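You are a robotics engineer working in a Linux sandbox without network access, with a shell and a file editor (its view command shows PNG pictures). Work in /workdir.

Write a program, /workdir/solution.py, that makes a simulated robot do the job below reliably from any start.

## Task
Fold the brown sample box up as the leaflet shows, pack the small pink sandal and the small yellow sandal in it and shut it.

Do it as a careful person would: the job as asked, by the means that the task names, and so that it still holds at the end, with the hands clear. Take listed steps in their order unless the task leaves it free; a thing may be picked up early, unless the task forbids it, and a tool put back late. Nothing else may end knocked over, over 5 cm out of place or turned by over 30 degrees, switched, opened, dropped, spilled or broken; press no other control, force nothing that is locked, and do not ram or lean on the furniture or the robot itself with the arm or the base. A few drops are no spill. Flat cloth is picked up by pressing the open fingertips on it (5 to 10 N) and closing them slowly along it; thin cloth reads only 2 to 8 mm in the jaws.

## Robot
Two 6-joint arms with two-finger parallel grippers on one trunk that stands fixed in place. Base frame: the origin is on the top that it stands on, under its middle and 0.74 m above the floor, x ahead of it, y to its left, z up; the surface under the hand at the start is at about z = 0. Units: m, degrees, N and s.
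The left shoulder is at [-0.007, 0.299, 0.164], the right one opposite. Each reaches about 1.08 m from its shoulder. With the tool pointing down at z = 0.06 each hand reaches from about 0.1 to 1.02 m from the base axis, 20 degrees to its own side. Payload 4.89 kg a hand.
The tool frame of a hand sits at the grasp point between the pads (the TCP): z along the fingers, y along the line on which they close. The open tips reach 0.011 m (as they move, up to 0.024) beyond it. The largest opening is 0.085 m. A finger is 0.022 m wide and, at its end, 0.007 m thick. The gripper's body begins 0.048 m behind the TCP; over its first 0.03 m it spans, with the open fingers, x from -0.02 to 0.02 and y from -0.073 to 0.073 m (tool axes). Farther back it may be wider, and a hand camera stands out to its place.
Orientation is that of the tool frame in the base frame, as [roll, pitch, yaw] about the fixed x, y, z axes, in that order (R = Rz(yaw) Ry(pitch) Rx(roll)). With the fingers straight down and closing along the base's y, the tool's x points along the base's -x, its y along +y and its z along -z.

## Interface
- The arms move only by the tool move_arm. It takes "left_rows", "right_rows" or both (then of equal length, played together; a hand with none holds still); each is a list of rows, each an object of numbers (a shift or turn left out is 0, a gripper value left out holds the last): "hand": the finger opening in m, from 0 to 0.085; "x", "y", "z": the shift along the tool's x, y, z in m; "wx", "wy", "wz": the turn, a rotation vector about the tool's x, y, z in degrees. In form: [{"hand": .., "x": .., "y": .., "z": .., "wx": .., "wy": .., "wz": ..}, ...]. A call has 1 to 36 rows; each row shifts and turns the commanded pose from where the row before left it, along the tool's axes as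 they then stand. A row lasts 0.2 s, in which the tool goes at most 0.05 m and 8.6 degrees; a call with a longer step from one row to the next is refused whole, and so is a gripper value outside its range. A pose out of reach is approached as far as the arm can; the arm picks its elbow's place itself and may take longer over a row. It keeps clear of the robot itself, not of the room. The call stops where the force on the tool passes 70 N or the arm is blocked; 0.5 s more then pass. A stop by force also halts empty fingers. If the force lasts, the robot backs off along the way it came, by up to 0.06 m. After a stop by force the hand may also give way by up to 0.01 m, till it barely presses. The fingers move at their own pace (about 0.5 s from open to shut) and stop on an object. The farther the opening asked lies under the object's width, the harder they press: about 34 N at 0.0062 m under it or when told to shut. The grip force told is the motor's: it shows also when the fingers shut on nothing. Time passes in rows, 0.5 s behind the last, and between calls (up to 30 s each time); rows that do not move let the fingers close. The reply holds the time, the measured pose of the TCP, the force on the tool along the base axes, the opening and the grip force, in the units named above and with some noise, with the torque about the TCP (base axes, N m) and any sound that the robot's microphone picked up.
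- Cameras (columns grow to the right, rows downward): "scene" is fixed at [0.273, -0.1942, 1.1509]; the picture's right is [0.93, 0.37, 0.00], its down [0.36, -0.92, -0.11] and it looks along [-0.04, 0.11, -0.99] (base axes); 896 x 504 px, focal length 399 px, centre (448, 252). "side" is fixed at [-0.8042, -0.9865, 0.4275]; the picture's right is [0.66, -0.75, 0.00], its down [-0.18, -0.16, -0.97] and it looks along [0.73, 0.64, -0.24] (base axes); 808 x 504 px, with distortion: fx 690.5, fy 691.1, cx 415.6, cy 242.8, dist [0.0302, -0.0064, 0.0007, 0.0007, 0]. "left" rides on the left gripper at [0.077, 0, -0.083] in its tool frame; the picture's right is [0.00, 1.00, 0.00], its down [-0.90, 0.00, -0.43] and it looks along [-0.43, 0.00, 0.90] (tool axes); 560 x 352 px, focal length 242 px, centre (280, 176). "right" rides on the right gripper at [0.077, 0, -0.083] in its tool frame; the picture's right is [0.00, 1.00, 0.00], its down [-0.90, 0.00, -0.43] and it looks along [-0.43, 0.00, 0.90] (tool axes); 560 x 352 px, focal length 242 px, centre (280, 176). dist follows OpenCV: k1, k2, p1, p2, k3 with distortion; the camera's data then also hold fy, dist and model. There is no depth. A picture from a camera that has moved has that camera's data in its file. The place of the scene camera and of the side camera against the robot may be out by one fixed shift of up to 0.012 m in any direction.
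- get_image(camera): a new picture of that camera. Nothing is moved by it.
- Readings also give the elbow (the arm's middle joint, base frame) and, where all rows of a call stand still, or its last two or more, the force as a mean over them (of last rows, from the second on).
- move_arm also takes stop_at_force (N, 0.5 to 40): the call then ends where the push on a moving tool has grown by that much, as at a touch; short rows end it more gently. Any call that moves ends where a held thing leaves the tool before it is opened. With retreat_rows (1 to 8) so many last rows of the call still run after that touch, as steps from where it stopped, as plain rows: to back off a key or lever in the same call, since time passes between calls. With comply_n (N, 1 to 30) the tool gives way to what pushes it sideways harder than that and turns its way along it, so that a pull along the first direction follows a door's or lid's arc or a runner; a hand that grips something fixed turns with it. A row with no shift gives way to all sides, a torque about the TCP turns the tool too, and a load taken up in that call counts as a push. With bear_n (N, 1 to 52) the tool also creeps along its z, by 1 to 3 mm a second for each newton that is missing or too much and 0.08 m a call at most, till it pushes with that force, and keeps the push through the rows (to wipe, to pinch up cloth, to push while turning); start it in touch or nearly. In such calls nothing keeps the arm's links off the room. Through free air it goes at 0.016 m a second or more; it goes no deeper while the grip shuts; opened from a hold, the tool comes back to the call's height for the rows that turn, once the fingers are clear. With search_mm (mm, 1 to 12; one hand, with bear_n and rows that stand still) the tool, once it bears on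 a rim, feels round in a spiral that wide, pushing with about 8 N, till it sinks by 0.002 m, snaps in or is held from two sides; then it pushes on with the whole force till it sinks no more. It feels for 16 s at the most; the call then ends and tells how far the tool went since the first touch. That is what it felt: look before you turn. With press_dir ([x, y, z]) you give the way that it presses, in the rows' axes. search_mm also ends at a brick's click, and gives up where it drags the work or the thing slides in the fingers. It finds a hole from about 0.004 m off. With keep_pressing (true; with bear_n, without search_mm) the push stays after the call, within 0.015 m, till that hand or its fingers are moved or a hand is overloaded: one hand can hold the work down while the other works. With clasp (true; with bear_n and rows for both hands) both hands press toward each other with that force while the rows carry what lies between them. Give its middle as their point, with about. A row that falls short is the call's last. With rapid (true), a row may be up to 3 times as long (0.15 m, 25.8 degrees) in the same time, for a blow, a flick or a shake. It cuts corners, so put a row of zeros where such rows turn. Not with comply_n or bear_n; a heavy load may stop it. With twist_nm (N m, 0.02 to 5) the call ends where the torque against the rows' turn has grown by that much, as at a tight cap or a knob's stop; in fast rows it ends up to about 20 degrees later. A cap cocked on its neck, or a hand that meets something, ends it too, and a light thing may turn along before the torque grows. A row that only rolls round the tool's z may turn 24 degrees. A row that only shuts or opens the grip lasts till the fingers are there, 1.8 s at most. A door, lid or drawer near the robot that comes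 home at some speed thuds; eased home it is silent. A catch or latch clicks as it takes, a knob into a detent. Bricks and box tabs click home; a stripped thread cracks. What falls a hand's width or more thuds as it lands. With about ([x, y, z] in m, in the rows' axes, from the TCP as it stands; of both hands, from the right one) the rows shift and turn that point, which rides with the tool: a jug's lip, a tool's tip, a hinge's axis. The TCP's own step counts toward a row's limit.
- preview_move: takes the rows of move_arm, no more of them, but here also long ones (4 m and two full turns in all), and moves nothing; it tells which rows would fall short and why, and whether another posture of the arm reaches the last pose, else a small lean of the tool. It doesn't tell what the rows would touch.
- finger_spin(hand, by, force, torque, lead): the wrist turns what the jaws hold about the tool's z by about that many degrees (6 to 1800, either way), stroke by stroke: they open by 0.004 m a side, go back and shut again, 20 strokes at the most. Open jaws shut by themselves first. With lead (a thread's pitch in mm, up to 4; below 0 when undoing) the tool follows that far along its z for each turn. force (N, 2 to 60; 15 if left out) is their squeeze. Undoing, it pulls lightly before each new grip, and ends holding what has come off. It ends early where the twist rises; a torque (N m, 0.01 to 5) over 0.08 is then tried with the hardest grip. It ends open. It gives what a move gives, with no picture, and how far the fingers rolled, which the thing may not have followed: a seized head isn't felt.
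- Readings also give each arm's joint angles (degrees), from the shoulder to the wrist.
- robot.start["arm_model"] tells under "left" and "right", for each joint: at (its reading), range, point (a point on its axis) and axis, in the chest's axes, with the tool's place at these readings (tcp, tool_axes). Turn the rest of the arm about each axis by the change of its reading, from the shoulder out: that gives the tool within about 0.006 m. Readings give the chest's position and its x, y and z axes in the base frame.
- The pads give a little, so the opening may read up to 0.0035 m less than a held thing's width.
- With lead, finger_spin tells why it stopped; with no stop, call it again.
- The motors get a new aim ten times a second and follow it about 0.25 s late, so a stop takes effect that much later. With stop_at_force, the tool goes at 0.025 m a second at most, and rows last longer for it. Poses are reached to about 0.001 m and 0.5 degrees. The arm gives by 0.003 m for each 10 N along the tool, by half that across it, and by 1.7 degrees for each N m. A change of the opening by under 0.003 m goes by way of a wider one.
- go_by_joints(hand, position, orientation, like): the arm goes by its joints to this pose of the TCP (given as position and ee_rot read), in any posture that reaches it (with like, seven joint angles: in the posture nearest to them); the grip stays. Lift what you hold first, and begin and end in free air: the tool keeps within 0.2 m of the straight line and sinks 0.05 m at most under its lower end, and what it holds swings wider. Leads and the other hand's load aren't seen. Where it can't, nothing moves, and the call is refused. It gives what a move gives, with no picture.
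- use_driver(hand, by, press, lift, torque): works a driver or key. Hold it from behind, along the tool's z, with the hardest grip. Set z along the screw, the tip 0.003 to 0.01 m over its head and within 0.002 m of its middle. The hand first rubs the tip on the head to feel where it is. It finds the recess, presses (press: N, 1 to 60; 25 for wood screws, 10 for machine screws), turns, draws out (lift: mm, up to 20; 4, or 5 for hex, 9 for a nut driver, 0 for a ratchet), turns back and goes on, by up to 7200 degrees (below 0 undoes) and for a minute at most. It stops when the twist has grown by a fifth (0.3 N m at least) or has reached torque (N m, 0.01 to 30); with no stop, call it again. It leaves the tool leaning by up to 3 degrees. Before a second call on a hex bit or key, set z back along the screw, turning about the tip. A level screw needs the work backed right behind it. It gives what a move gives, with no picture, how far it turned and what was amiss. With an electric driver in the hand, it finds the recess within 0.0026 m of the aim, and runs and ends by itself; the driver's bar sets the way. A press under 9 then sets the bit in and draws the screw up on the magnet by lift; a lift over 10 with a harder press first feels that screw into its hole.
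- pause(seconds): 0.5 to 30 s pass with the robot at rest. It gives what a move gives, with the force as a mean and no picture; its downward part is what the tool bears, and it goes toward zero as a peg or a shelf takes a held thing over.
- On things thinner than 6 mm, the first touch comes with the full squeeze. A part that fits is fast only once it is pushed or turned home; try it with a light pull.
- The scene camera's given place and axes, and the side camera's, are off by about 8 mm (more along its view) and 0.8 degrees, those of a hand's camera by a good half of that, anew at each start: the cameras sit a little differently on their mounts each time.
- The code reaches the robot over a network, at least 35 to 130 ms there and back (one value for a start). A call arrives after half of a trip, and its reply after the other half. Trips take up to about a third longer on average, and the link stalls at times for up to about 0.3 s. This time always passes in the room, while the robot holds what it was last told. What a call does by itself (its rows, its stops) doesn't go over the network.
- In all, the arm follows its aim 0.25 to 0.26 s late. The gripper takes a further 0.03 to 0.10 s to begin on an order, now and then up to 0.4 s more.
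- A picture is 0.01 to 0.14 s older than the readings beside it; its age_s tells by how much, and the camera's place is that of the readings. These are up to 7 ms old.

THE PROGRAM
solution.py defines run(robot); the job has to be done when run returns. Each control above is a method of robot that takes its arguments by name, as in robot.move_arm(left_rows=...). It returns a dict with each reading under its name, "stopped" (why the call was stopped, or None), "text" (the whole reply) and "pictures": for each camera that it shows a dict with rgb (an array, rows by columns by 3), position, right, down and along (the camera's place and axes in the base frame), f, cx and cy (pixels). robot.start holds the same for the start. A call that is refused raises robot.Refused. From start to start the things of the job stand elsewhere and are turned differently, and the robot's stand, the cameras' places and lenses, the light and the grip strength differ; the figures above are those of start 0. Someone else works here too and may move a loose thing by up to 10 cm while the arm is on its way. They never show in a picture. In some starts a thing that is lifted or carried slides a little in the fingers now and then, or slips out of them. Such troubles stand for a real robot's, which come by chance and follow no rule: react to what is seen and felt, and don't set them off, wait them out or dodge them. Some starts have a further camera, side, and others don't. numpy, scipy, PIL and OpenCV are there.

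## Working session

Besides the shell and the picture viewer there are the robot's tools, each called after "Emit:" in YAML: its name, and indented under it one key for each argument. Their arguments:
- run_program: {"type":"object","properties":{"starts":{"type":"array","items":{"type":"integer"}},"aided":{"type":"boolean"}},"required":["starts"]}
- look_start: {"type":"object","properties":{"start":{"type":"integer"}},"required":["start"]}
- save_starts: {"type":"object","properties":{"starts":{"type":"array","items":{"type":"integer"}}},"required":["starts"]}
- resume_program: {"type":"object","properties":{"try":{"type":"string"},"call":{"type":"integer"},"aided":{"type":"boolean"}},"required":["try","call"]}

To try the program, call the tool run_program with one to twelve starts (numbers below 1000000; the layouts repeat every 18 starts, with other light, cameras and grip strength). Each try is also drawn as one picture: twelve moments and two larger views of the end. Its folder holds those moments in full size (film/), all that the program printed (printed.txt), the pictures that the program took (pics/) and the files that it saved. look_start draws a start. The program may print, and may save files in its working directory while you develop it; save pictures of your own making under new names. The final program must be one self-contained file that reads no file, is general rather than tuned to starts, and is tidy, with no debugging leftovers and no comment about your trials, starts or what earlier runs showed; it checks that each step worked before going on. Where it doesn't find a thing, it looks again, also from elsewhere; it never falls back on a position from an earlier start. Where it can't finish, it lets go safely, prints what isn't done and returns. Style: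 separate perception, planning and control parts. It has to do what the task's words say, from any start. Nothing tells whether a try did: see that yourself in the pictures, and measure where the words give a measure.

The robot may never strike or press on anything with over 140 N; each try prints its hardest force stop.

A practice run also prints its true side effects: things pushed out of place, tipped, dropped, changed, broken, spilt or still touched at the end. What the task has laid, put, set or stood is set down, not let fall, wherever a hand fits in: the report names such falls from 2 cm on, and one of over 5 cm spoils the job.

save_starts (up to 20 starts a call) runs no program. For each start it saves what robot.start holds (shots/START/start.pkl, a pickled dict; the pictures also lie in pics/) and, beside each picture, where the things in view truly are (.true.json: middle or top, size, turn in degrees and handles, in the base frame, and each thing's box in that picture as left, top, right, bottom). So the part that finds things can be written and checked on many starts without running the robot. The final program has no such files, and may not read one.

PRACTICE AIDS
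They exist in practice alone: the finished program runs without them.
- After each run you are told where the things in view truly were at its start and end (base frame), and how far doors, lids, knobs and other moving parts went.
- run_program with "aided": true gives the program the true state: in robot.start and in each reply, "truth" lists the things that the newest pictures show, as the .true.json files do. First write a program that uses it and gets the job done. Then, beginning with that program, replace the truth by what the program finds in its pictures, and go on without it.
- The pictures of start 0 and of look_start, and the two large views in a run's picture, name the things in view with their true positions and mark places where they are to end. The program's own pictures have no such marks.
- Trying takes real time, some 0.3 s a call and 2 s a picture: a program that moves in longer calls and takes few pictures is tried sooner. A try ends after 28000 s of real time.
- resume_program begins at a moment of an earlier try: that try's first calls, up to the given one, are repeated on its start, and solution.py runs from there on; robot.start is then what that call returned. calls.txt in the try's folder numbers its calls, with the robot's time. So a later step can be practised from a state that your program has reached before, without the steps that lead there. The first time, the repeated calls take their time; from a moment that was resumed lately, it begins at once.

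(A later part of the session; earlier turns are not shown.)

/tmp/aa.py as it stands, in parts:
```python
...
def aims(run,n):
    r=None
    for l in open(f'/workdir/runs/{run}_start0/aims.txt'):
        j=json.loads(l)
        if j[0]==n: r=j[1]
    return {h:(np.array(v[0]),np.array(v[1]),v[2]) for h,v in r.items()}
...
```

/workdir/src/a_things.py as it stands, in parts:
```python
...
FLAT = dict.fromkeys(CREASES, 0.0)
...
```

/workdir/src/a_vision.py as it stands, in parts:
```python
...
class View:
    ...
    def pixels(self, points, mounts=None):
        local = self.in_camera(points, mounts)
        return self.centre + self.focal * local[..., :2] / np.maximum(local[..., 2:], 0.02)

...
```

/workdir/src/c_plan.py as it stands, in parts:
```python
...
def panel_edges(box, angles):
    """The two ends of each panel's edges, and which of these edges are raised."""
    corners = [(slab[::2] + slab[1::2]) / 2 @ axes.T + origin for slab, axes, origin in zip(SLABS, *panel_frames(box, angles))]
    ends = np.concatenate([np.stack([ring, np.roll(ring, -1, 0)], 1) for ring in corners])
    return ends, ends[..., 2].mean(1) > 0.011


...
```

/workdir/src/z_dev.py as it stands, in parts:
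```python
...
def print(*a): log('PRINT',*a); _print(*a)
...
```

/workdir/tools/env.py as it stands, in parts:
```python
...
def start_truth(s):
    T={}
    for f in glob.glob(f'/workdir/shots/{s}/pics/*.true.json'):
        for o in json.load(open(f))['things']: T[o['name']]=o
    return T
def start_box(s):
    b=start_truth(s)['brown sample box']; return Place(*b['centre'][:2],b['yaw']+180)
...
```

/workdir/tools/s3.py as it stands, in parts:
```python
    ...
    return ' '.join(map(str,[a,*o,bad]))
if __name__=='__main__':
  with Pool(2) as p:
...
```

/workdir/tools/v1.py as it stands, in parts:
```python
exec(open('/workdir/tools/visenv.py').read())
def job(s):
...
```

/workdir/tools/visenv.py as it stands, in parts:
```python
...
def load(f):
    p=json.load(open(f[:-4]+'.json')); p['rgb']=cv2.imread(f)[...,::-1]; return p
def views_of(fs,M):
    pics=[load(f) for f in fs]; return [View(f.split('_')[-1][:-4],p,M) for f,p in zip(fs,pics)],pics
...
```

View /workdir/runs/068_start30/film.png

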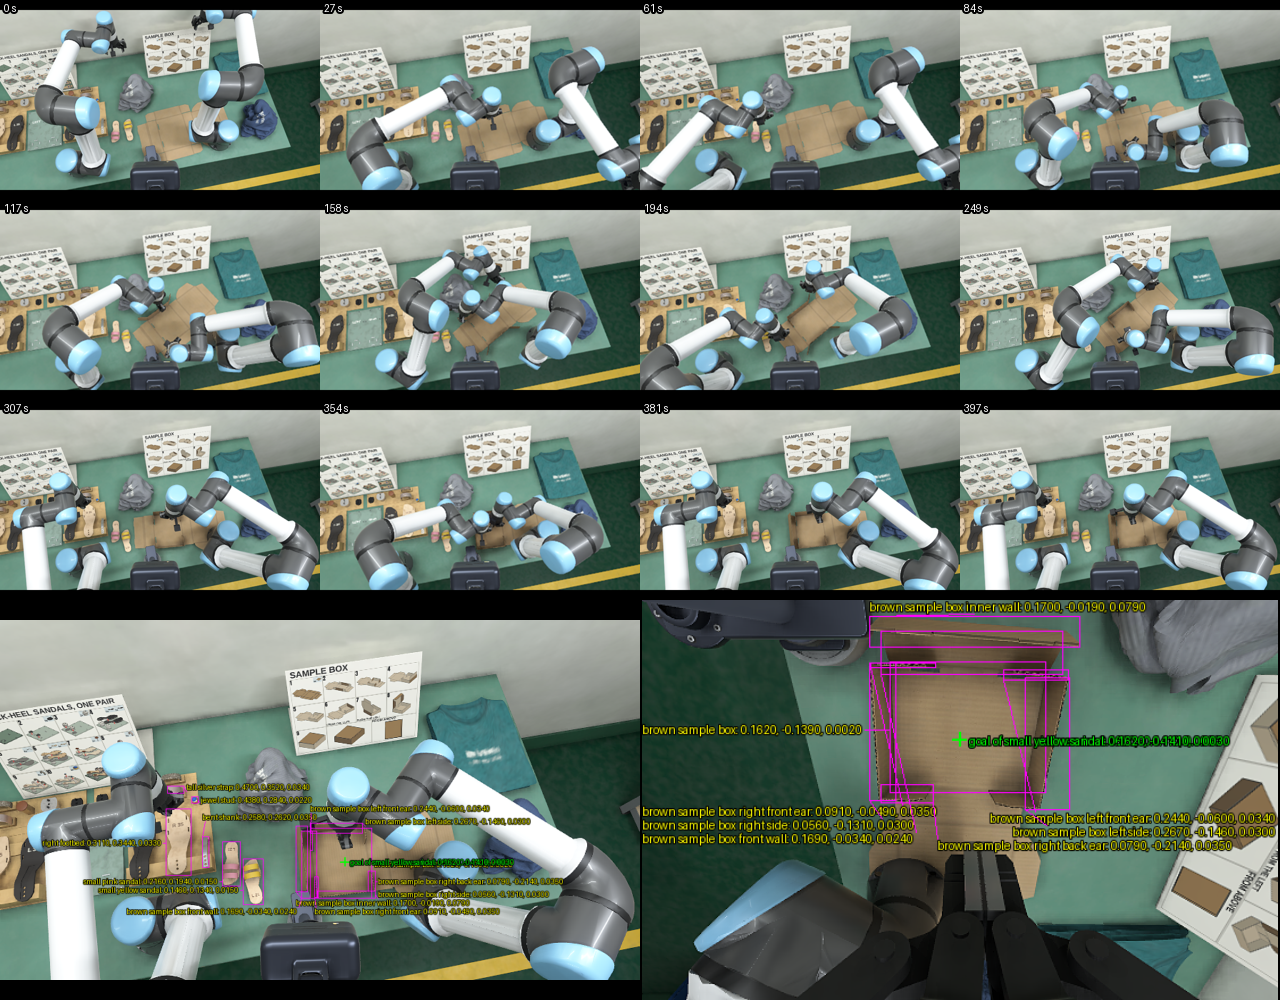

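```bash
cd /workdir && cut -c1-200 runs/068_start24/log.txt | sed -n '10,125p'; cat tools/env.py tools/visenv.py; ls shots/6 shots/6/pics; python3 -c "
import json;d=json.load(open('shots/6/pics/000_scene.true.json'));
d=d if isinstance(d,list) else d.get('things',d)
for t in d:
    print({k:v for k,v in t.items() if k in('name','centre','size','yaw','tilt')}) if any(w in t['name'] for w in('shirt','leaf','card','small','flap')) or t['name']=='brown sample box' else None"
```

```text
 #18 reach l 35 [  95 -177  180] F [0 1 0] w0.0 [ 142 -188] 88  
 #21 reach l 9 [328  -6 247] F [0 0 0] w0.0 [-1 -1] 0  
STEP fold the left side up #23 t44 04:21:57 (141,-187,88.2) [0.7 0.8 0.0]
transfer 0.008 (('left', (180, 0, 0)), '(300,105,120.0)') 0.0s
 #24 reach l 26 [ 267 -136  150] F [0 1 0] w72.0 [-1 -1] 0  
sandal yellow (260,79,-1.5) [-2.1 3.0 -0.5] (0.015, 0)
 #26 move_sandal l 6 [ 270 -132   23] F [0 0 0] w72.0 [-1 -1] 0  
 #27 move_sandal l 4 [ 270 -132   24] F [ 0  1 -1] w53.2 [-1 -1] 0  
 #28 carry_sandal l 5 [ 271 -132  148] F [-1 -1 -1] w53.2 [-1 -1] 0  
 #29 reach l 18 [ 316 -138  148] F [0 0 0] w53.2 [-1 -1] 0  
 #30 carry_sandal l 5 [ 315 -138   44] F [0 0 0] w53.2 [-1 -1] 0  
 #31 carry_sandal l 3 [ 315 -137   24] F [1 0 0] w53.2 [-1 -1] 0  
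 #32 move_sandal l 4 [ 315 -138   24] F [0 0 0] w61.2 [-1 -1] 0  
 #33 move_sandal l 4 [ 315 -137  150] F [-1  0  0] w61.2 [-1 -1] 0  
sandal yellow (300,104,121.5) [-2.2 0.2 0.5] (0.015, 0)
pair 0.025 ('left', 15, 214) 0.3s
 #35 reach l 36 [ 11 -12 112] F [-1  0  1] w0.0 [-1 -1] 0  
 #36 reach l 3 [ -1  -1 107] F [ 0 -1 -1] w0.0 [-1 -1] 0  
FIT #39 t75 (142,-187,88.1) [0.7 0.1 -0.1] 169 11 [1.  0.4 0.2]   0.1s
 #40 pin l 2 [-1  1 32] F [ 0 -1  1] w0.0 [-1  0] 0  
 #41 pin l 2 [ 0  0 27] F [ 0 -1  4] w0.0 [-1  0] 0  
 #42 pin l 1 [ 0  0 27] F [ 5  2 14] w0.0 [-1  0] 0  
 #43 drag l 7 [-24   1  27] F [ 6  0 15] w0.0 [-16  -2] 2  
 #44 drag l 4 [ -1   0 140] F [0 0 0] w0.0 [ 9 -2] 2  
FIT #47 t81 (143,-203,89.6) [0.5 0.3 -0.9] 171 2 [0.8 0.4 0.2]   0.1s
 #48 reach l 2 [  0   0 101] F [ 0 -1  0] w0.0 [0 0] 0  
FIT #51 t83 (143,-203,89.6) [-0.1 -0.0 -0.9] 162 20 [0.8 0.4 0.2]   0.1s
 #52 pin l 2 [ 1 -1 32] F [-1  1  0] w0.0 [0 0] 0  
 #53 pin l 2 [ 1  0 27] F [1 0 4] w0.0 [0 0] 0  
 #54 pin l 1 [ 1  0 27] F [ 3  1 12] w0.0 [0 0] 0  
 #55 drag l 4 [-8  1 26] F [ 5 -2 15] w0.0 [-6  0] 0  
 #56 drag l 4 [ -1   0 141] F [-1  0 -1] w0.0 [ 2 -1] 0  
FIT #59 t89 (143,-208,90.2) [0.7 0.1 -1.3] 177 0 [0.8 0.4 0.2]   0.1s
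pair 0.019 ('left', 13, 350) 0.0s
 #60 reach l 6 [174 -69 110] F [ 0 -1  0] w0.0 [-1  0] 0  
 #61 reach r 35 [ -78 -120   94] F [ 0  0 -1] w0.1 [-1  0] 0  
FIT #64 t99 (143,-209,90.2) [-0.2 -0.0 -0.0] 190 9 [0.4 0.3 0.1]   0.1s
 #65 pin r 2 [-78 -79  31] F [0 1 1] w0.1 [0 0] 0  
 #66 pin r 3 [-78 -80  24] F [-2  2 23] w0.1 [1 0] 0  
 #67 pin r 2 [-78 -80  23] F [-3  7 47] w0.1 [1 0] 0  
 #68 prise_edge l 4 [173 -68  30] F [ 1  1 -1] w0.0 [1 0] 0  
 #69 prise_edge l 3 [172 -70  24] F [2 2 5] w0.0 [1 0] 0  
 #70 prise_edge l 2 [164 -72  24] F [5 1 7] w0.0 [1 0] 0  
 #71 prise_edge l 1 [163 -71  24] F [13  1  9] w0.0 [1 0] 0  
 #72 prise_edge l 10 [129 -72  76] F [10  1 13] w0.0 [0 0] 0  ls=66
 #73 raise_panel l 6 [175 -72  32] F [-1  0  0] w0.0 [0 0] 0  ls=30
 #74 raise_panel l 11 [120 -72  65] F [ 4 -2  1] w0.0 [1 0] 0  ls=86
 #75 fold_over l 20 [ 61 -58  40] F [22 -3 27] w0.0 [0 0] 0  lbe=-79 lfe=-79 ls=162
 #76 fold_over l 13 [153 -71 121] F [0 0 0] w0.0 [0 0] 0  lbe=-39 lfe=-39 ls=86
 #77 unpin r 4 [ -76 -118   94] F [1 1 0] w0.1 [0 0] 0  
FIT #80 t123 (143,-210,90.3) [-0.7 -0.3 0.0] 233 20 [0.3 0.2 0.1]  ls=87/86 lfe=-39/-39 lbe=-38/-39 0.4s
STEP fold the right side up #80 t123 04:25:26 (143,-210,90.3) [-0.7 -0.3 0.0]
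pair 0.009 ('right', 12, 228) 0.3s
 #81 reach l 25 [118  -2 111] F [ 0  0 -1] w70.2 [1 0] 0  
FIT #84 t129 (143,-208,90.1) [1.4 0.5 -0.3] 216 8 [0.6 0.3 0.1]  ls=87/86 lfe=-38/-39 lbe=-40/-39 0.1s
 #85 carry l 2 [118   0  51] F [ 0 -1  1] w70.2 [-1  0] 0  
 #86 carry l 5 [101   0  51] F [0 0 0] w3.2 [0 0] 0  ls=90
 #87 carry l 10 [101   1  53] F [ 0  1 -1] w3.2 [0 0] 0 1 lbe=-35
 #88 carry l 6 [117   0 122] F [0 1 0] w69.8 [0 1] 1  ls=89
pair 0.009 ('right', 12, 220) 0.3s
 #89 reach r 11 [-173   71  114] F [1 0 0] w0.1 [0 1] 1  
 #90 reach l 11 [93 86 98] F [1 0 0] w0.1 [0 1] 1  
FIT #93 t144 (199,-133,28.6) [-0.6 1.2 0.1] 282 9 [0.3 0.3 0.1]  ls=91/89 lfe=-39/-39 lbe=-40/-35 0.1s
 #94 pin l 2 [50 73 33] F [0 0 0] w0.1 [ 1 -1] 0  
 #95 pin l 3 [51 74 27] F [-2  5 18] w0.1 [ 0 -2] 0  
 #96 pin l 2 [51 74 27] F [-2 10 40] w0.1 [ 0 -2] 0  
 #97 prise_edge r 5 [-173   69   30] F [-1  0  0] w0.1 [ 0 -2] 0  
 #98 prise_edge r 3 [-170   71   24] F [-1  0  6] w0.1 [ 0 -2] -1  
 #99 prise_edge r 2 [-163   71   24] F [-6  1  8] w0.1 [ 0 -2] -1  
 #100 prise_edge r 1 [-162   71   24] F [-15   0  11] w0.1 [ 0 -2] -1  
 #101 prise_edge r 10 [-128   70   75] F [-12  -4  17] w0.1 [ 1 -3] 0  rs=64
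 #102 raise_panel r 6 [-173   69   31] F [-1 -1  0] w0.1 [ 1 -3] 0  rs=29
 #103 raise_panel r 11 [-119   71   64] F [-3 -1  0] w0.1 [ 1 -3] 0  rs=86
 #104 fold_over r 20 [-59  57  39] F [-22   0  36] w0.1 [ 3 -4] 0  rbe=-79 rfe=-79 rs=162
 #105 fold_over r 13 [-152   71  120] F [0 0 0] w0.1 [ 3 -4] 0  rbe=-40 rfe=-40 rs=87
 #106 unpin l 4 [87 85 98] F [0 0 0] w0.1 [ 1 -3] 0  ls=88
FIT #109 t168 (200,-133,29.0) [-0.4 2.2 0.6] 324 7 [0.3 0.3 0.1]  ls=90/88 lfe=-40/-39 lbe=-40/-35 rs=87/87 rfe=-40/-40 rbe=-38/-40 0.4s
STEP turn an ear in #109 t168 04:28:48 (200,-133,29.0) [-0.4 2.2 0.6]
pair 0.03 ('left', 0, 681) 0.4s
pair 0.03 ('left', 0, 681) 0.3s
 #110 reach r 33 [  82 -219  107] F [0 0 0] w0.1 [ 0 -2] 0  
 #111 reach l 16 [135 124 118] F [ 0 -1  0] w35.0 [ 0 -2] 0  
FIT #114 t181 (201,-133,28.7) [0.9 1.3 -0.2] 212 30 [0.4 0.4 0.1]  ls=89/88 lfe=-40/-39 lbe=-40/-35 rs=87/87 rfe=-43/-40 rbe=-37/-40 0.2s
 #115 pin r 2 [  80 -222   30] F [0 0 0] w0.1 [-1 -1] 0  
 #116 pin r 3 [  81 -221   27] F [-1  0  0] w0.1 [-1 -2] 0  llw=2 stopped in row 3 (right hand): the force on the tool passed its limit at 70 N (the readings are from after the stop); the commanded po
PRINT Trouble with the step 'turn an ear in': the right hand was stopped (stopped in row 3 (right hand): the force on the tool passed its limit at 70 N (the readings are from after the stop); the comm
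 #117 let_go l 1 [133 126 118] F [0 0 0] w35.0 [-1 -2] 0  
 #118 let_go l 4 [133 126 118] F [0 0 0] w54.8 [-1 -2] 0  
 #119 let_go l 3 [132 126 150] F [0 0 0] w54.8 [-1 -2] 0  
 #120 let_go l 4 [132 126 150] F [ 0  0 -1] w0.1 [-1 -2] 0  
 #121 let_go r 4 [  80 -220  148] F [0 0 0] w0.1 [-1 -1] 0  
FIT #124 t191 (200,-133,28.8) [0.4 1.8 -0.2] 264 36 [0.3 0.4 0.1]  ls=88/88 lfe=-40/-39 lbe=-40/-35 rs=85/87 rfe=-43/-40 rbe=-38/-40 0.4s
STEP turn an ear in #124 t191 04:32:14 (200,-133,28.8) [0.4 1.8 -0.2]
pair 0.03 ('left', 0, 681) 0.4s
pair 0.03 ('left', 0, 681) 0.3s
 #125 reach r 2 [  81 -221  105] F [0 0 0] w0.1 [ 0 -2] 0  
 #126 reach l 2 [135 124 118] F [0 0 0] w34.9 [ 0 -2] 0  
FIT #129 t194 (200,-133,28.8) [0.4 1.8 -0.3] 202 23 [0.4 0.4 0.1]  ls=88/88 lfe=-40/-39 lbe=-40/-35 rs=87/87 rfe=-43/-40 rbe=-37/-40 0.1s
 #130 pin r 2 [  79 -218   32] F [0 1 1] w0.1 [ 0 -2] 0  
 #131 pin r 3 [  80 -219   27] F [-5  2 26] w0.1 [-2 -2] -1  ls=87
 #132 pin r 1 [  80 -220   27] F [-2  1 21] w0.1 [-2 -2] -1  lbe=-34 llw=1
 #133 pin r 1 [  80 -220   27] F [-5  4 30] w0.1 [-2 -2] -1  
 #134 twist_ear l 2 [136 122  59] F [-1  1  0] w34.9 [-2 -2] -1  
 #135 pinch l 4 [136 122  59] F [ 0 -2  0] w3.2 [-2 -2] -1 1 bw=-2 lid=1 ls=89
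 #136 twist_ear l 36 [87 31 60] F [-5 -6  1] w3.7 [ 1 -1] -1  fw=1 lfe=161 lid=-1 rs=86
 #137 twist_ear l 2 [87 31 60] F [-4 -5  1] w3.7 [ 1 -1] -1  
 #138 twist_ear l 9 [52 64 59] F [-1 -3  1] w3.3 [ 1 -1] -1  lfe=109 ls=90
 #139 twist_ear l 5 [ 53  68 121] F [0 0 0] w34.8 [ 1 -1] -1  lfe=89 ls=89
 #140 unpin r 4 [  80 -218  108] F [-1  0  0] w0.1 [13 -2] 2 1 lbe=-30 lfe=88 llw=-1
FIT #143 t215 (213,-127,30.8) [0.6 1.8 -0.2] 158 31 [0.5 0.9 0.1]  ls=88/89 lfe=89/88 lbe=-39/-30 rs=85/86 rfe=-43/-40 rbe=-37/-40 0.5s
STEP turn an ear in #143 t215 04:44:54 (213,-127,30.8) [0.6 1.8 -0.2]
pair 0.03 ('right', 0, 136) 0.2s
 #144 reach l 11 [296 321 301] F [0 0 0] w0.0 [-1 -2] 0 1 rbe=-39
 #145 reach r 36 [-120   29  112] F [1 0 1] w70.3 [-1 -2] 0 1 rfe=-39
FIT #148 t227 (212,-128,31.0) [-0.3 1.3 0.1] 162 0 [0.5 0.6 0.2]  ls=88/89 lfe=89/88 lbe=-39/-30 rs=84/86 rfe=-38/-39 rbe=-37/-39 0.3s
 #149 carry r 2 [-117   31   53] F [0 1 0] w70.3 [ 0 -1] 0 1 
import glob,json,time
exec(''.join(open(f).read() for f in sorted(glob.glob('/workdir/src/[a-%s]_*.py'%__import__('os').environ.get('SRC','j')))))
def start_truth(s):
    T={}
    for f in glob.glob(f'/workdir/shots/{s}/pics/*.true.json'):
        for o in json.load(open(f))['things']: T[o['name']]=o
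    return T
def start_box(s):
    b=start_truth(s)['brown sample box']; return Place(*b['centre'][:2],b['yaw']+180)
def pmap(f,xs):
    from multiprocessing import Pool
    with Pool(2) as p: return p.map(f,xs,1)
import os; os.environ['OPENBLAS_NUM_THREADS']='1'
exec(open('/workdir/tools/env.py').read())
import pickle,sys
np.set_printoptions(suppress=True,linewidth=200,precision=2)
def load(f):
    p=json.load(open(f[:-4]+'.json')); p['rgb']=cv2.imread(f)[...,::-1]; return p
def views_of(fs,M):
    pics=[load(f) for f in fs]; return [View(f.split('_')[-1][:-4],p,M) for f,p in zip(fs,pics)],pics
def draw(fit,pics,out,cols=3,sc=1.0):
    ims=[]
    for v,p in zip(fit.views,pics):
        im=cv2.resize(np.ascontiguousarray(p['rgb'][...,::-1]),None,fx=2,fy=2,interpolation=cv2.INTER_CUBIC)
        pa,sp,px,n=outline(v,fit.frames(fit.state))
        if len(px):
            o=card_edges(v,px,n,3)
            for q,e in zip(px,o): cv2.circle(im,tuple(np.rint(q*2+0.5).astype(int)),2,(255,0,0) if np.isnan(e) else (255,255,255) if abs(e)<0.7 else (0,0,255),-1)
            if v.camera==0:
                c=np.clip(px.mean(0)*2-(560,352),0,(1792-1120,1008-704)).astype(int); im=im[c[1]:c[1]+704,c[0]:c[0]+1120]
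        ims.append(cv2.resize(im[:704,:1120],None,fx=sc/2,fy=sc/2,interpolation=cv2.INTER_AREA))
    while len(ims)%cols: ims.append(0*ims[0])
    cv2.imwrite(out,np.vstack([np.hstack(ims[i:i+cols]) for i in range(0,len(ims),cols)]))
def start_sandal(s,c):
    t=start_truth(s).get('small %s sandal'%c); return t and Place(*t['centre'][:2],t['yaw'])
def err(a,b): return None if a is None or b is None else (np.append((a.origin-b.origin)[:2]*1000,wrap(a.angle-b.angle))).round(1)
shots/6:
pics
start.pkl

shots/6/pics:
000_left.json
000_left.png
000_left.true.json
000_right.json
000_right.png
000_right.true.json
000_scene.json
000_scene.png
000_scene.true.json
000_side.json
000_side.png
000_side.true.json
{'name': 'brown sample box', 'centre': [0.142, -0.188, 0.002], 'size': [0.203, 0.173, 0.003], 'yaw': -92.0, 'tilt': 0}
{'name': 'small pink sandal', 'centre': [0.073, 0.209, 0.015], 'size': [0.136, 0.053, 0.03], 'yaw': -63.0, 'tilt': 0}
{'name': 'small yellow sandal', 'centre': [0.262, 0.076, 0.015], 'size': [0.136, 0.053, 0.03], 'yaw': -1.0, 'tilt': 0}
{'name': 'box leaflet', 'centre': [0.627, -0.326, 0.133], 'size': [0.42, 0.193, 0.265], 'yaw': -95.0, 'tilt': 0}
{'name': 'grey t-shirt', 'centre': [0.43, -0.019, 0.048]}
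{'name': 'brown sample box lid flap', 'centre': [0.474, -0.198, 0.005]}
{'name': 'folded teal t-shirt', 'centre': [0.467, -0.724, 0.029], 'size': [0.286, 0.372, 0.02], 'yaw': -89.0, 'tilt': 0}
{'name': 'folded teal t-shirt', 'centre': [0.484, -0.719, 0.009], 'size': [0.286, 0.372, 0.02], 'yaw': -91.0, 'tilt': 0}
```

View /workdir/runs/068_start24/film.png

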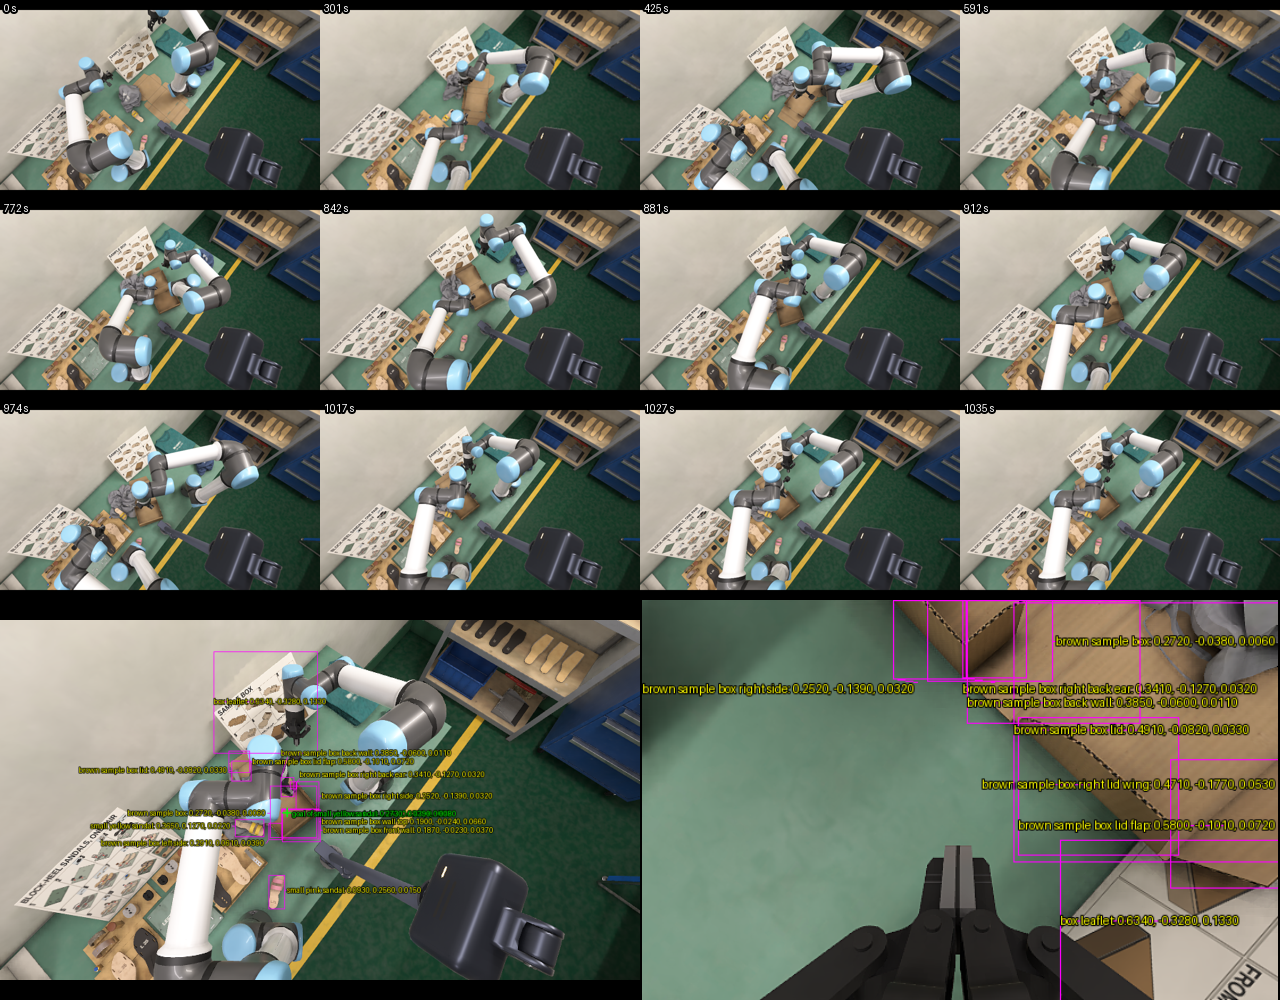

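```bash
cd /workdir && cat > tools/top.py <<'E'
exec(open('/workdir/tools/visenv.py').read())
X0,X1,Y0,Y1,C=-0.08,0.62,-0.58,0.26,0.0018
def P(p): return (int((Y1-p[1])/C),int((X1-p[0])/C))
def top(s,cam='scene',z=0.0):
    (v,),(p,)=views_of([f'/workdir/shots/{s}/pics/000_{cam}.png'],np.zeros((3,7)))
    xs=np.arange(X1,X0,-C); ys=np.arange(Y1,Y0,-C)
    g=np.stack(np.meshgrid(xs,ys,[z],indexing='ij'),-1)[:,:,0]
    return cv2.remap(np.ascontiguousarray(p['rgb'][...,::-1]),v.pixels(g).astype(np.float32),None,cv2.INTER_CUBIC)
def dbox(im,b,ang,col):
    for a,e in panel_edges(b,ang)[0]: cv2.line(im,P(a),P(e),col,1)
if __name__=='__main__':
  for k,ss in enumerate((range(9),range(9,18))):
    ims=[]
    for s in ss:
        im=top(s); b=start_box(s); dbox(im,b,FLAT,(0,255,255)); T=start_truth(s)
        for n,t in T.items():
            if 'shirt' in n: cv2.circle(im,P(t['centre']),3,(0,0,255),-1)
        cv2.putText(im,'%d %.0f'%(s,b.angle),(5,20),0,0.7,(0,0,255),2); ims.append(im)
        print(s,(b.origin[:2]*1000).round(),round(b.angle),[(n,t['centre']) for n,t in T.items() if n in('grey t-shirt','work shirt','box leaflet')])
    cv2.imwrite(f'v/top{k}.png',np.vstack([np.hstack(ims[i:i+3]) for i in (0,3,6)]))
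E
python3 tools/top.py
```

```text
0 [ 153. -208.] 2 [('box leaflet', [0.609, -0.33, 0.133]), ('grey t-shirt', [0.43, -0.019, 0.047])]
1 [ 108. -205.] -7 [('grey t-shirt', [0.43, 0.031, 0.047]), ('box leaflet', [0.63, -0.261, 0.133])]
2 [ 231. -219.] 38 [('grey t-shirt', [0.43, -0.019, 0.047]), ('box leaflet', [0.614, -0.329, 0.133])]
3 [ 137. -218.] -21 [('grey t-shirt', [0.43, -0.019, 0.047]), ('box leaflet', [0.645, -0.304, 0.133])]
4 [ 184. -260.] -7 [('grey t-shirt', [0.43, -0.019, 0.047]), ('box leaflet', [0.626, -0.286, 0.133])]
5 [ 233. -234.] -13 [('grey t-shirt', [0.429, -0.019, 0.047]), ('box leaflet', [0.607, -0.296, 0.133])]
6 [ 142. -188.] 88 [('box leaflet', [0.627, -0.326, 0.133]), ('grey t-shirt', [0.43, -0.019, 0.048])]
7 [ 176. -203.] 10 [('box leaflet', [0.627, -0.299, 0.133]), ('grey t-shirt', [0.43, -0.019, 0.047])]
8 [ 115. -206.] 2 [('grey t-shirt', [0.43, -0.019, 0.047]), ('box leaflet', [0.627, -0.323, 0.133])]
9 [  98. -214.] 33 [('grey t-shirt', [0.43, -0.019, 0.047]), ('box leaflet', [0.61, -0.319, 0.133])]
10 [  90. -188.] 1 [('grey t-shirt', [0.43, -0.019, 0.047]), ('box leaflet', [0.645, -0.289, 0.133])]
11 [ 179. -223.] 14 [('grey t-shirt', [0.43, -0.019, 0.047]), ('box leaflet', [0.596, -0.331, 0.133])]
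12 [ 148. -155.] 4 [('box leaflet', [0.638, -0.274, 0.133]), ('grey t-shirt', [0.43, 0.031, 0.047])]
13 [ 231. -195.] 1 [('box leaflet', [0.627, -0.297, 0.133]), ('grey t-shirt', [0.43, -0.019, 0.048])]
14 [ 117. -242.] 18 [('grey t-shirt', [0.43, -0.019, 0.047]), ('box leaflet', [0.638, -0.316, 0.133])]
15 [ 144. -241.] 2 [('grey t-shirt', [0.43, -0.019, 0.047]), ('box leaflet', [0.614, -0.333, 0.133])]
16 [  77. -189.] -11 [('grey t-shirt', [0.43, -0.019, 0.047]), ('box leaflet', [0.621, -0.329, 0.133])]
17 [ 210. -270.] -2 [('grey t-shirt', [0.43, -0.019, 0.047])]
```

View /workdir/v/top0.png

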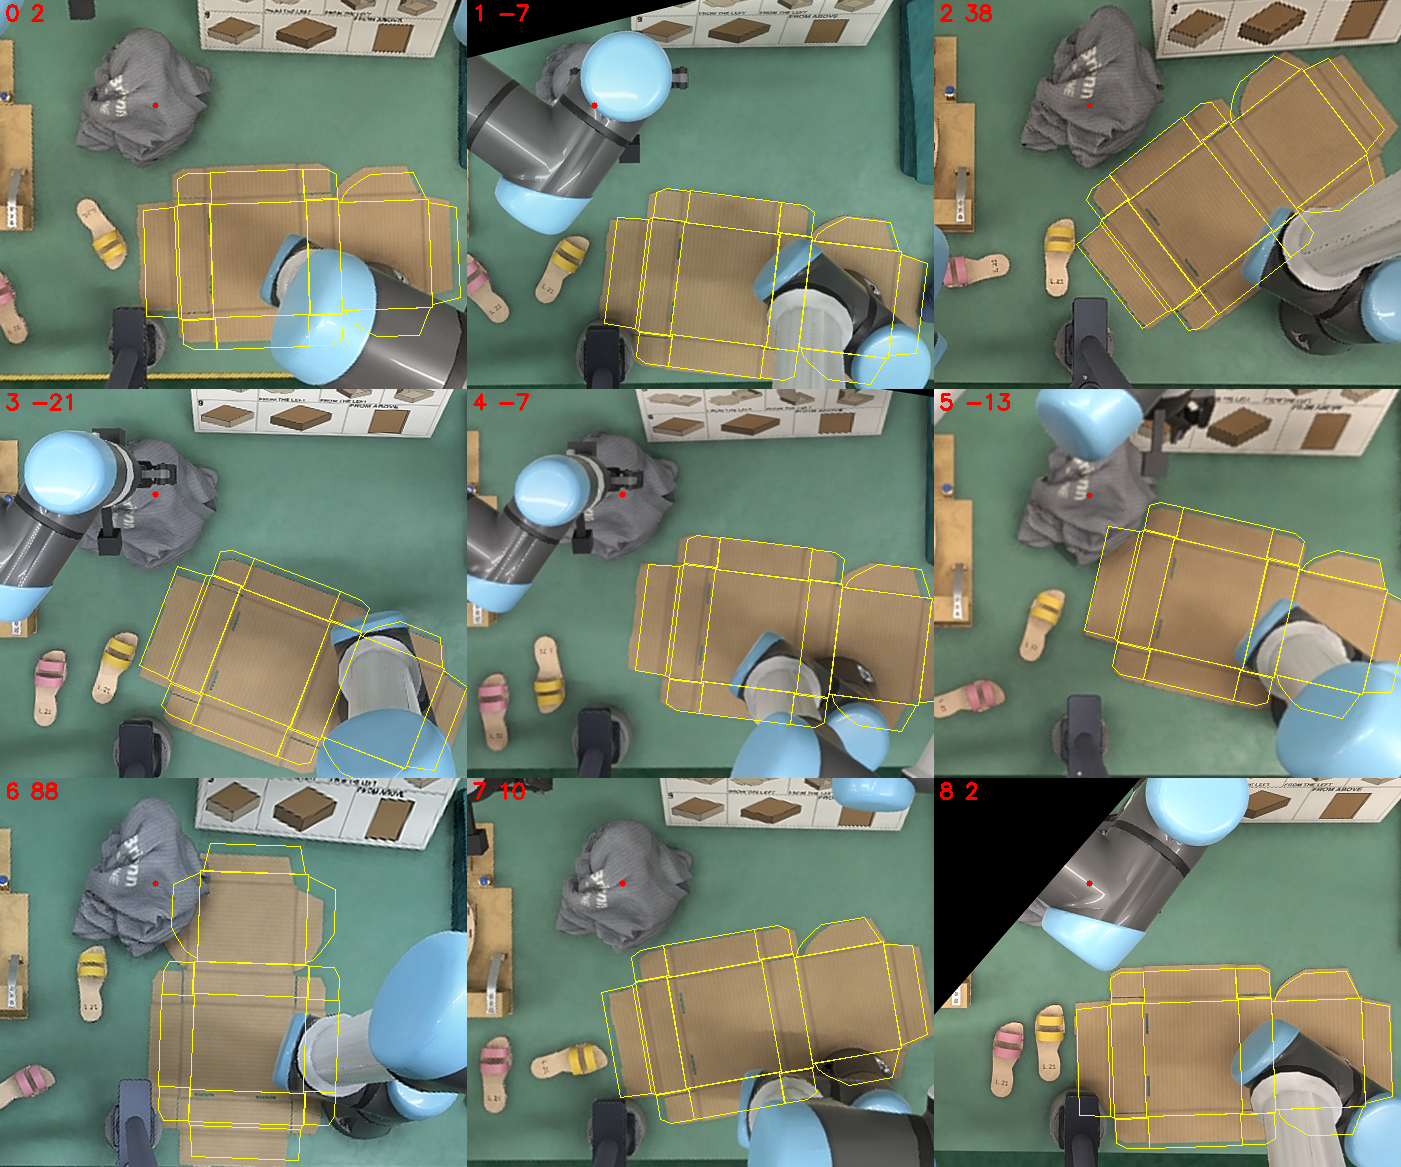

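View /workdir/v/top1.png

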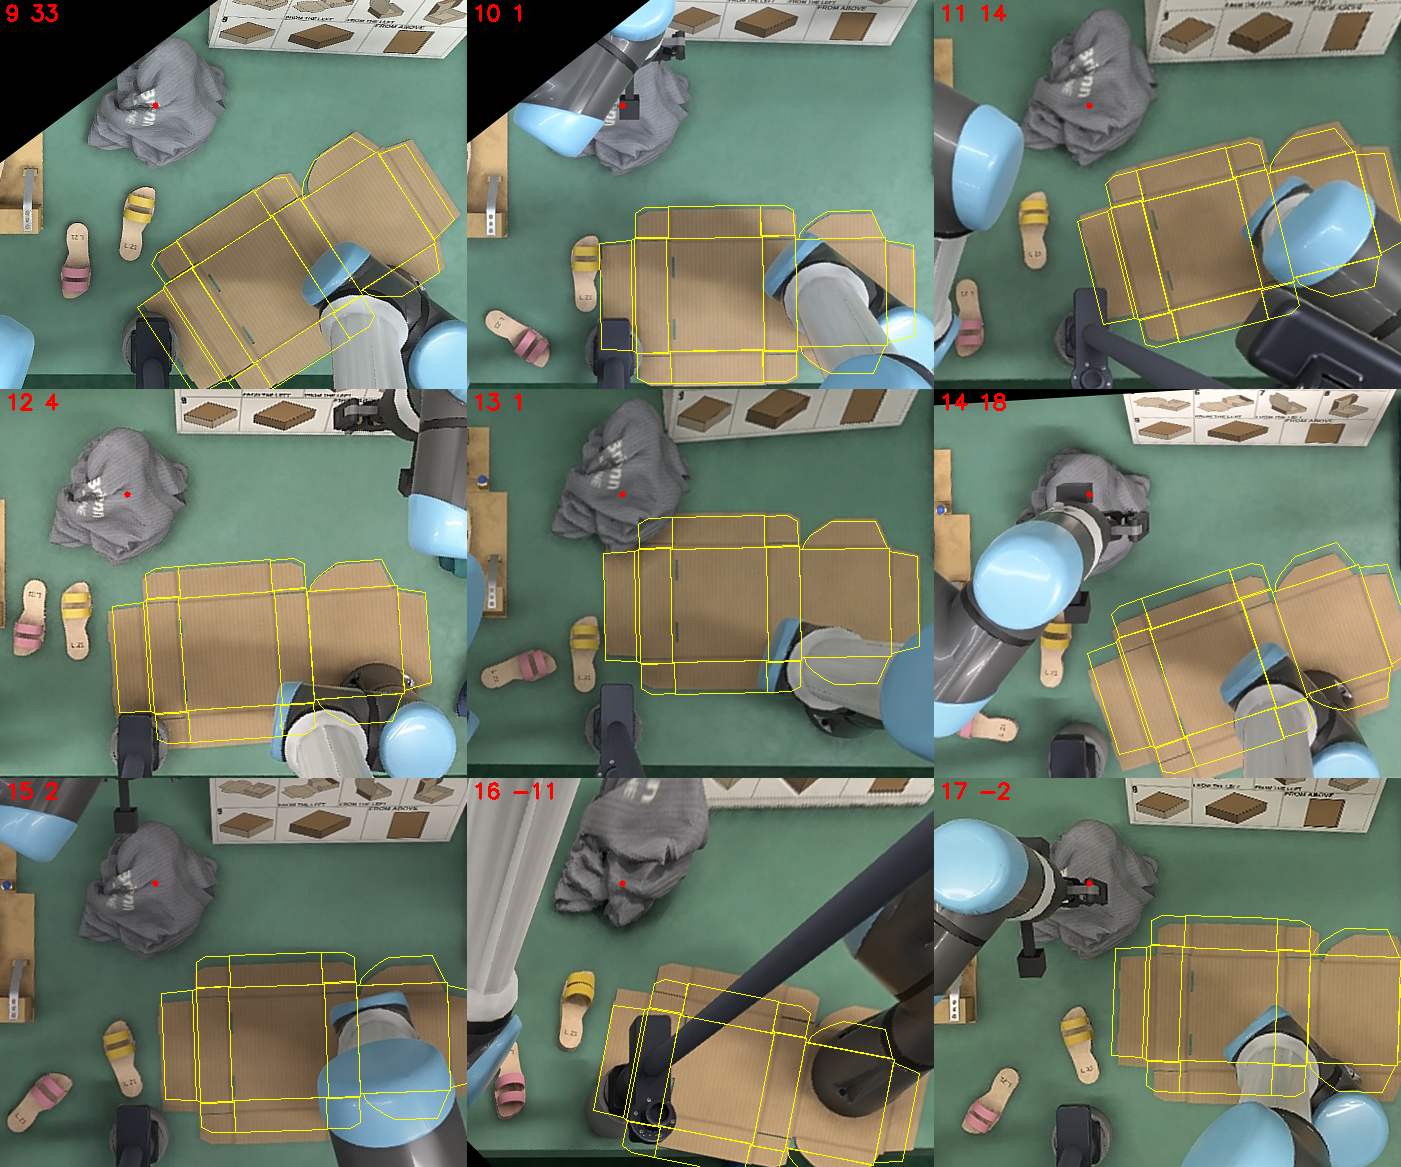

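```bash
cd /workdir && cat > /tmp/h.py <<'E'
__name__='x'
exec(open('/workdir/tools/top.py').read())
import base64
def state(run,k=-1):
    L=[json.loads(l) for l in open(f'/workdir/runs/{run}/aims.txt')]; return pickle.loads(base64.b64decode(L[k][1]))
ims=[]
for s,H in [(s,pickle.load(open(f'v/H{s}.pkl','rb'))) for s in (0,3,6,13)]+[(6,state('068_start24')['heaps']),(12,state('068_start30')['heaps'])]:
    im=top(s); dbox(im,start_box(s),FLAT,(0,255,255))
    for a,b,r in H:
        rr=math.sqrt(max(0,r*r-min(0,b[2])**2)); cv2.circle(im,P(a),int(rr/C),(0,0,255),1)
    ims.append(im)
cv2.imwrite('v/o.png',np.vstack([np.hstack(ims[i:i+3]) for i in (0,3)]))
E
python3 /tmp/h.py; cat tools/sub.py; cat tools/mock.py; cut -c1-150 runs/063_start13/log.txt | tail -5
```

```text
def sub(f,a,b):
    f='/workdir/src/'+f+'.py'; s=open(f).read(); assert s.count(a)==1,(f,a,s.count(a)); open(f,'w').write(s.replace(a,b))
exec(open('/workdir/tools/visenv.py').read())
import traceback
OUT=[]
def print(*a): OUT.append(' '.join(map(str,a)))
fmt=lambda p:p and '(%.0f,%.0f,%.0f)'%(*p.origin[:2]*1000,p.angle)
class Rob:
    class Refused(Exception): pass
    def __init__(s,st): s.start=st
    def pause(s,**k): pass
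class MArms(Arms):
    rows=0; calls=0
    def pose(s,h): return s.aim[h][:2] if hasattr(s,'aim') else Arms.pose(s,h)
    def width(s,h): return 0.085 if not hasattr(s,'aim') else {0.0:0.003,0.004:0.01,0.01:0.052}.get(s.aim[h][2],s.aim[h][2])
    def force(s,h): return vec(0,0,50)
    def send(s,h,poses,**o):
        s.rows+=len(poses); s.calls+=1; s.aim[h]=poses[-1]; s.reading={'text':'click click','stopped':None}
        if not Postures.along(h,poses).reached.all(): print('  UNREACHED',h,traceback.extract_stack()[-4].name)
        return None,len(poses)
def raise_panel(arms,hand,hold,stroke,angle): arms.pin(OTHER[hand],hold,40); arms.must(hand,stroke.start,*stroke.arc(15,85,7))
rng=np.random.default_rng(0)
class MJob(Job):
    def views(s,*c): return [None]
    def look(s):
        s.angles.update(s.guesses[0]); s.guesses=[{}]; s.box=Place(*(s.box.origin[:2]+rng.normal(0,0.0012,2)),s.box.angle+rng.normal(0,0.4))
    def survey(s):
        s.box=start_box(s.s); t=s.box.at(0.02,0.02)
        for hand in HANDS[::-1]:
            s.arms.reach(s.room(), {OTHER[hand]: RESTS[OTHER[hand]][-1]})
            for d,y in ((0.36,180),(0.3,-90),(0.27,0)): s.peer(t,d,y,(hand,))
        s.peer(vec(0.16,0.14,0),0.34,0,('left',))
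        s.sandals={c:start_sandal(s.s,c) for c in COLOURS}; s.heaps=pickle.load(open('v/H%d.pkl'%(s.s if s.s in(0,6,13,3) else (13,3,0)[s.s%3]),'rb'))
    def carry(s,goal): Job.carry(s,goal); print('  carry',fmt(s.box))
    def drag(s,goal): Job.drag(s,goal); print('  DRAG',fmt(s.box))
    def persist(s,what,done,action,*a):
        def act(): print(what[:14],'t%.0f'%(s.arms.rows*0.2+s.arms.calls*0.65)); action()
        Job.persist(s,what,done,act,*a)
def search_sandal(v,c,low,high):
    return LAST.pop(0)
_pt,_pp,_pl=plan_transfer,plan_pair,plan_legs
LAST=[]
def plan_transfer(room,sandal,goals,grips,stands):
    t=time.time(); r=_pt(room,sandal,goals,grips,stands); print('  transfer',fmt(sandal),round(r[0]*1000),r[1] and (r[1][:2],fmt(r[1][2][1])),len(goals),'%.1fs'%(time.time()-t))
    if r[1]: LAST[:]=[sandal,r[1][2][1]]
    return r
def plan_pair(*a):
    r=_pp(*a); OUT[-1]+=' %d%s'%(r[0]*1000,'%s%d'%(r[1][0][0],r[1][1]) if r[1] else '-'); return r
def plan_legs(*a):
    t=time.time(); r=_pl(*a); OUT[-1]+=' {%s%s}'%(''.join(h[0]+str(len(p)) for h,p in r) if r is not None else 'NONE','' if time.time()-t<2 else ' %.0fs'%(time.time()-t)) if r!=[] else ''; return r
def job(s):
    OUT[:]=['== %d'%s]; t=time.time(); j=MJob(Rob(pickle.load(open(f'shots/{s}/start.pkl','rb')))); j.arms=MArms(j.robot); j.s=s
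    try: j.work(); print('DONE t%.0f'%(j.arms.rows*0.2+j.arms.calls*0.65),j.arms.calls,'%.0fs'%(time.time()-t))
    except Failed as e: print('FAILED',e)
    except Exception as e: print(traceback.format_exc())
    return '\n'.join(OUT)
if __name__=='__main__':
    for r in pmap(job,[int(a) for a in sys.argv[1:]] or range(18)): sys.stdout.write(r+'\n')
SEE #27 [ 0.231 -0.195  0.   ] 0.8 t 0 
pressed #32 l aim [ 0.  0. -1.] err [-0.5 -2.5 13.7] F [-6.9  8.1 30.5] w 85.9 box [-0. -1.  2.] 0  fw=1 lfe=2
there #33 l aim [ 0.  0. -1.] err [ 2.  -3.7  7.7] F [ 7.1  2.2 15.7] w 88.0 box [16. -4.  2.] 2  
free #34 l aim [  0.   0. 114.] err [-0.3 -2.3  0.6] F [0.4 0.2 0.8] w 85.3 box [15. -4.  2.] 2  
SEE #35 [ 0.15  -0.203  0.   ] 3.9 t 0 
```

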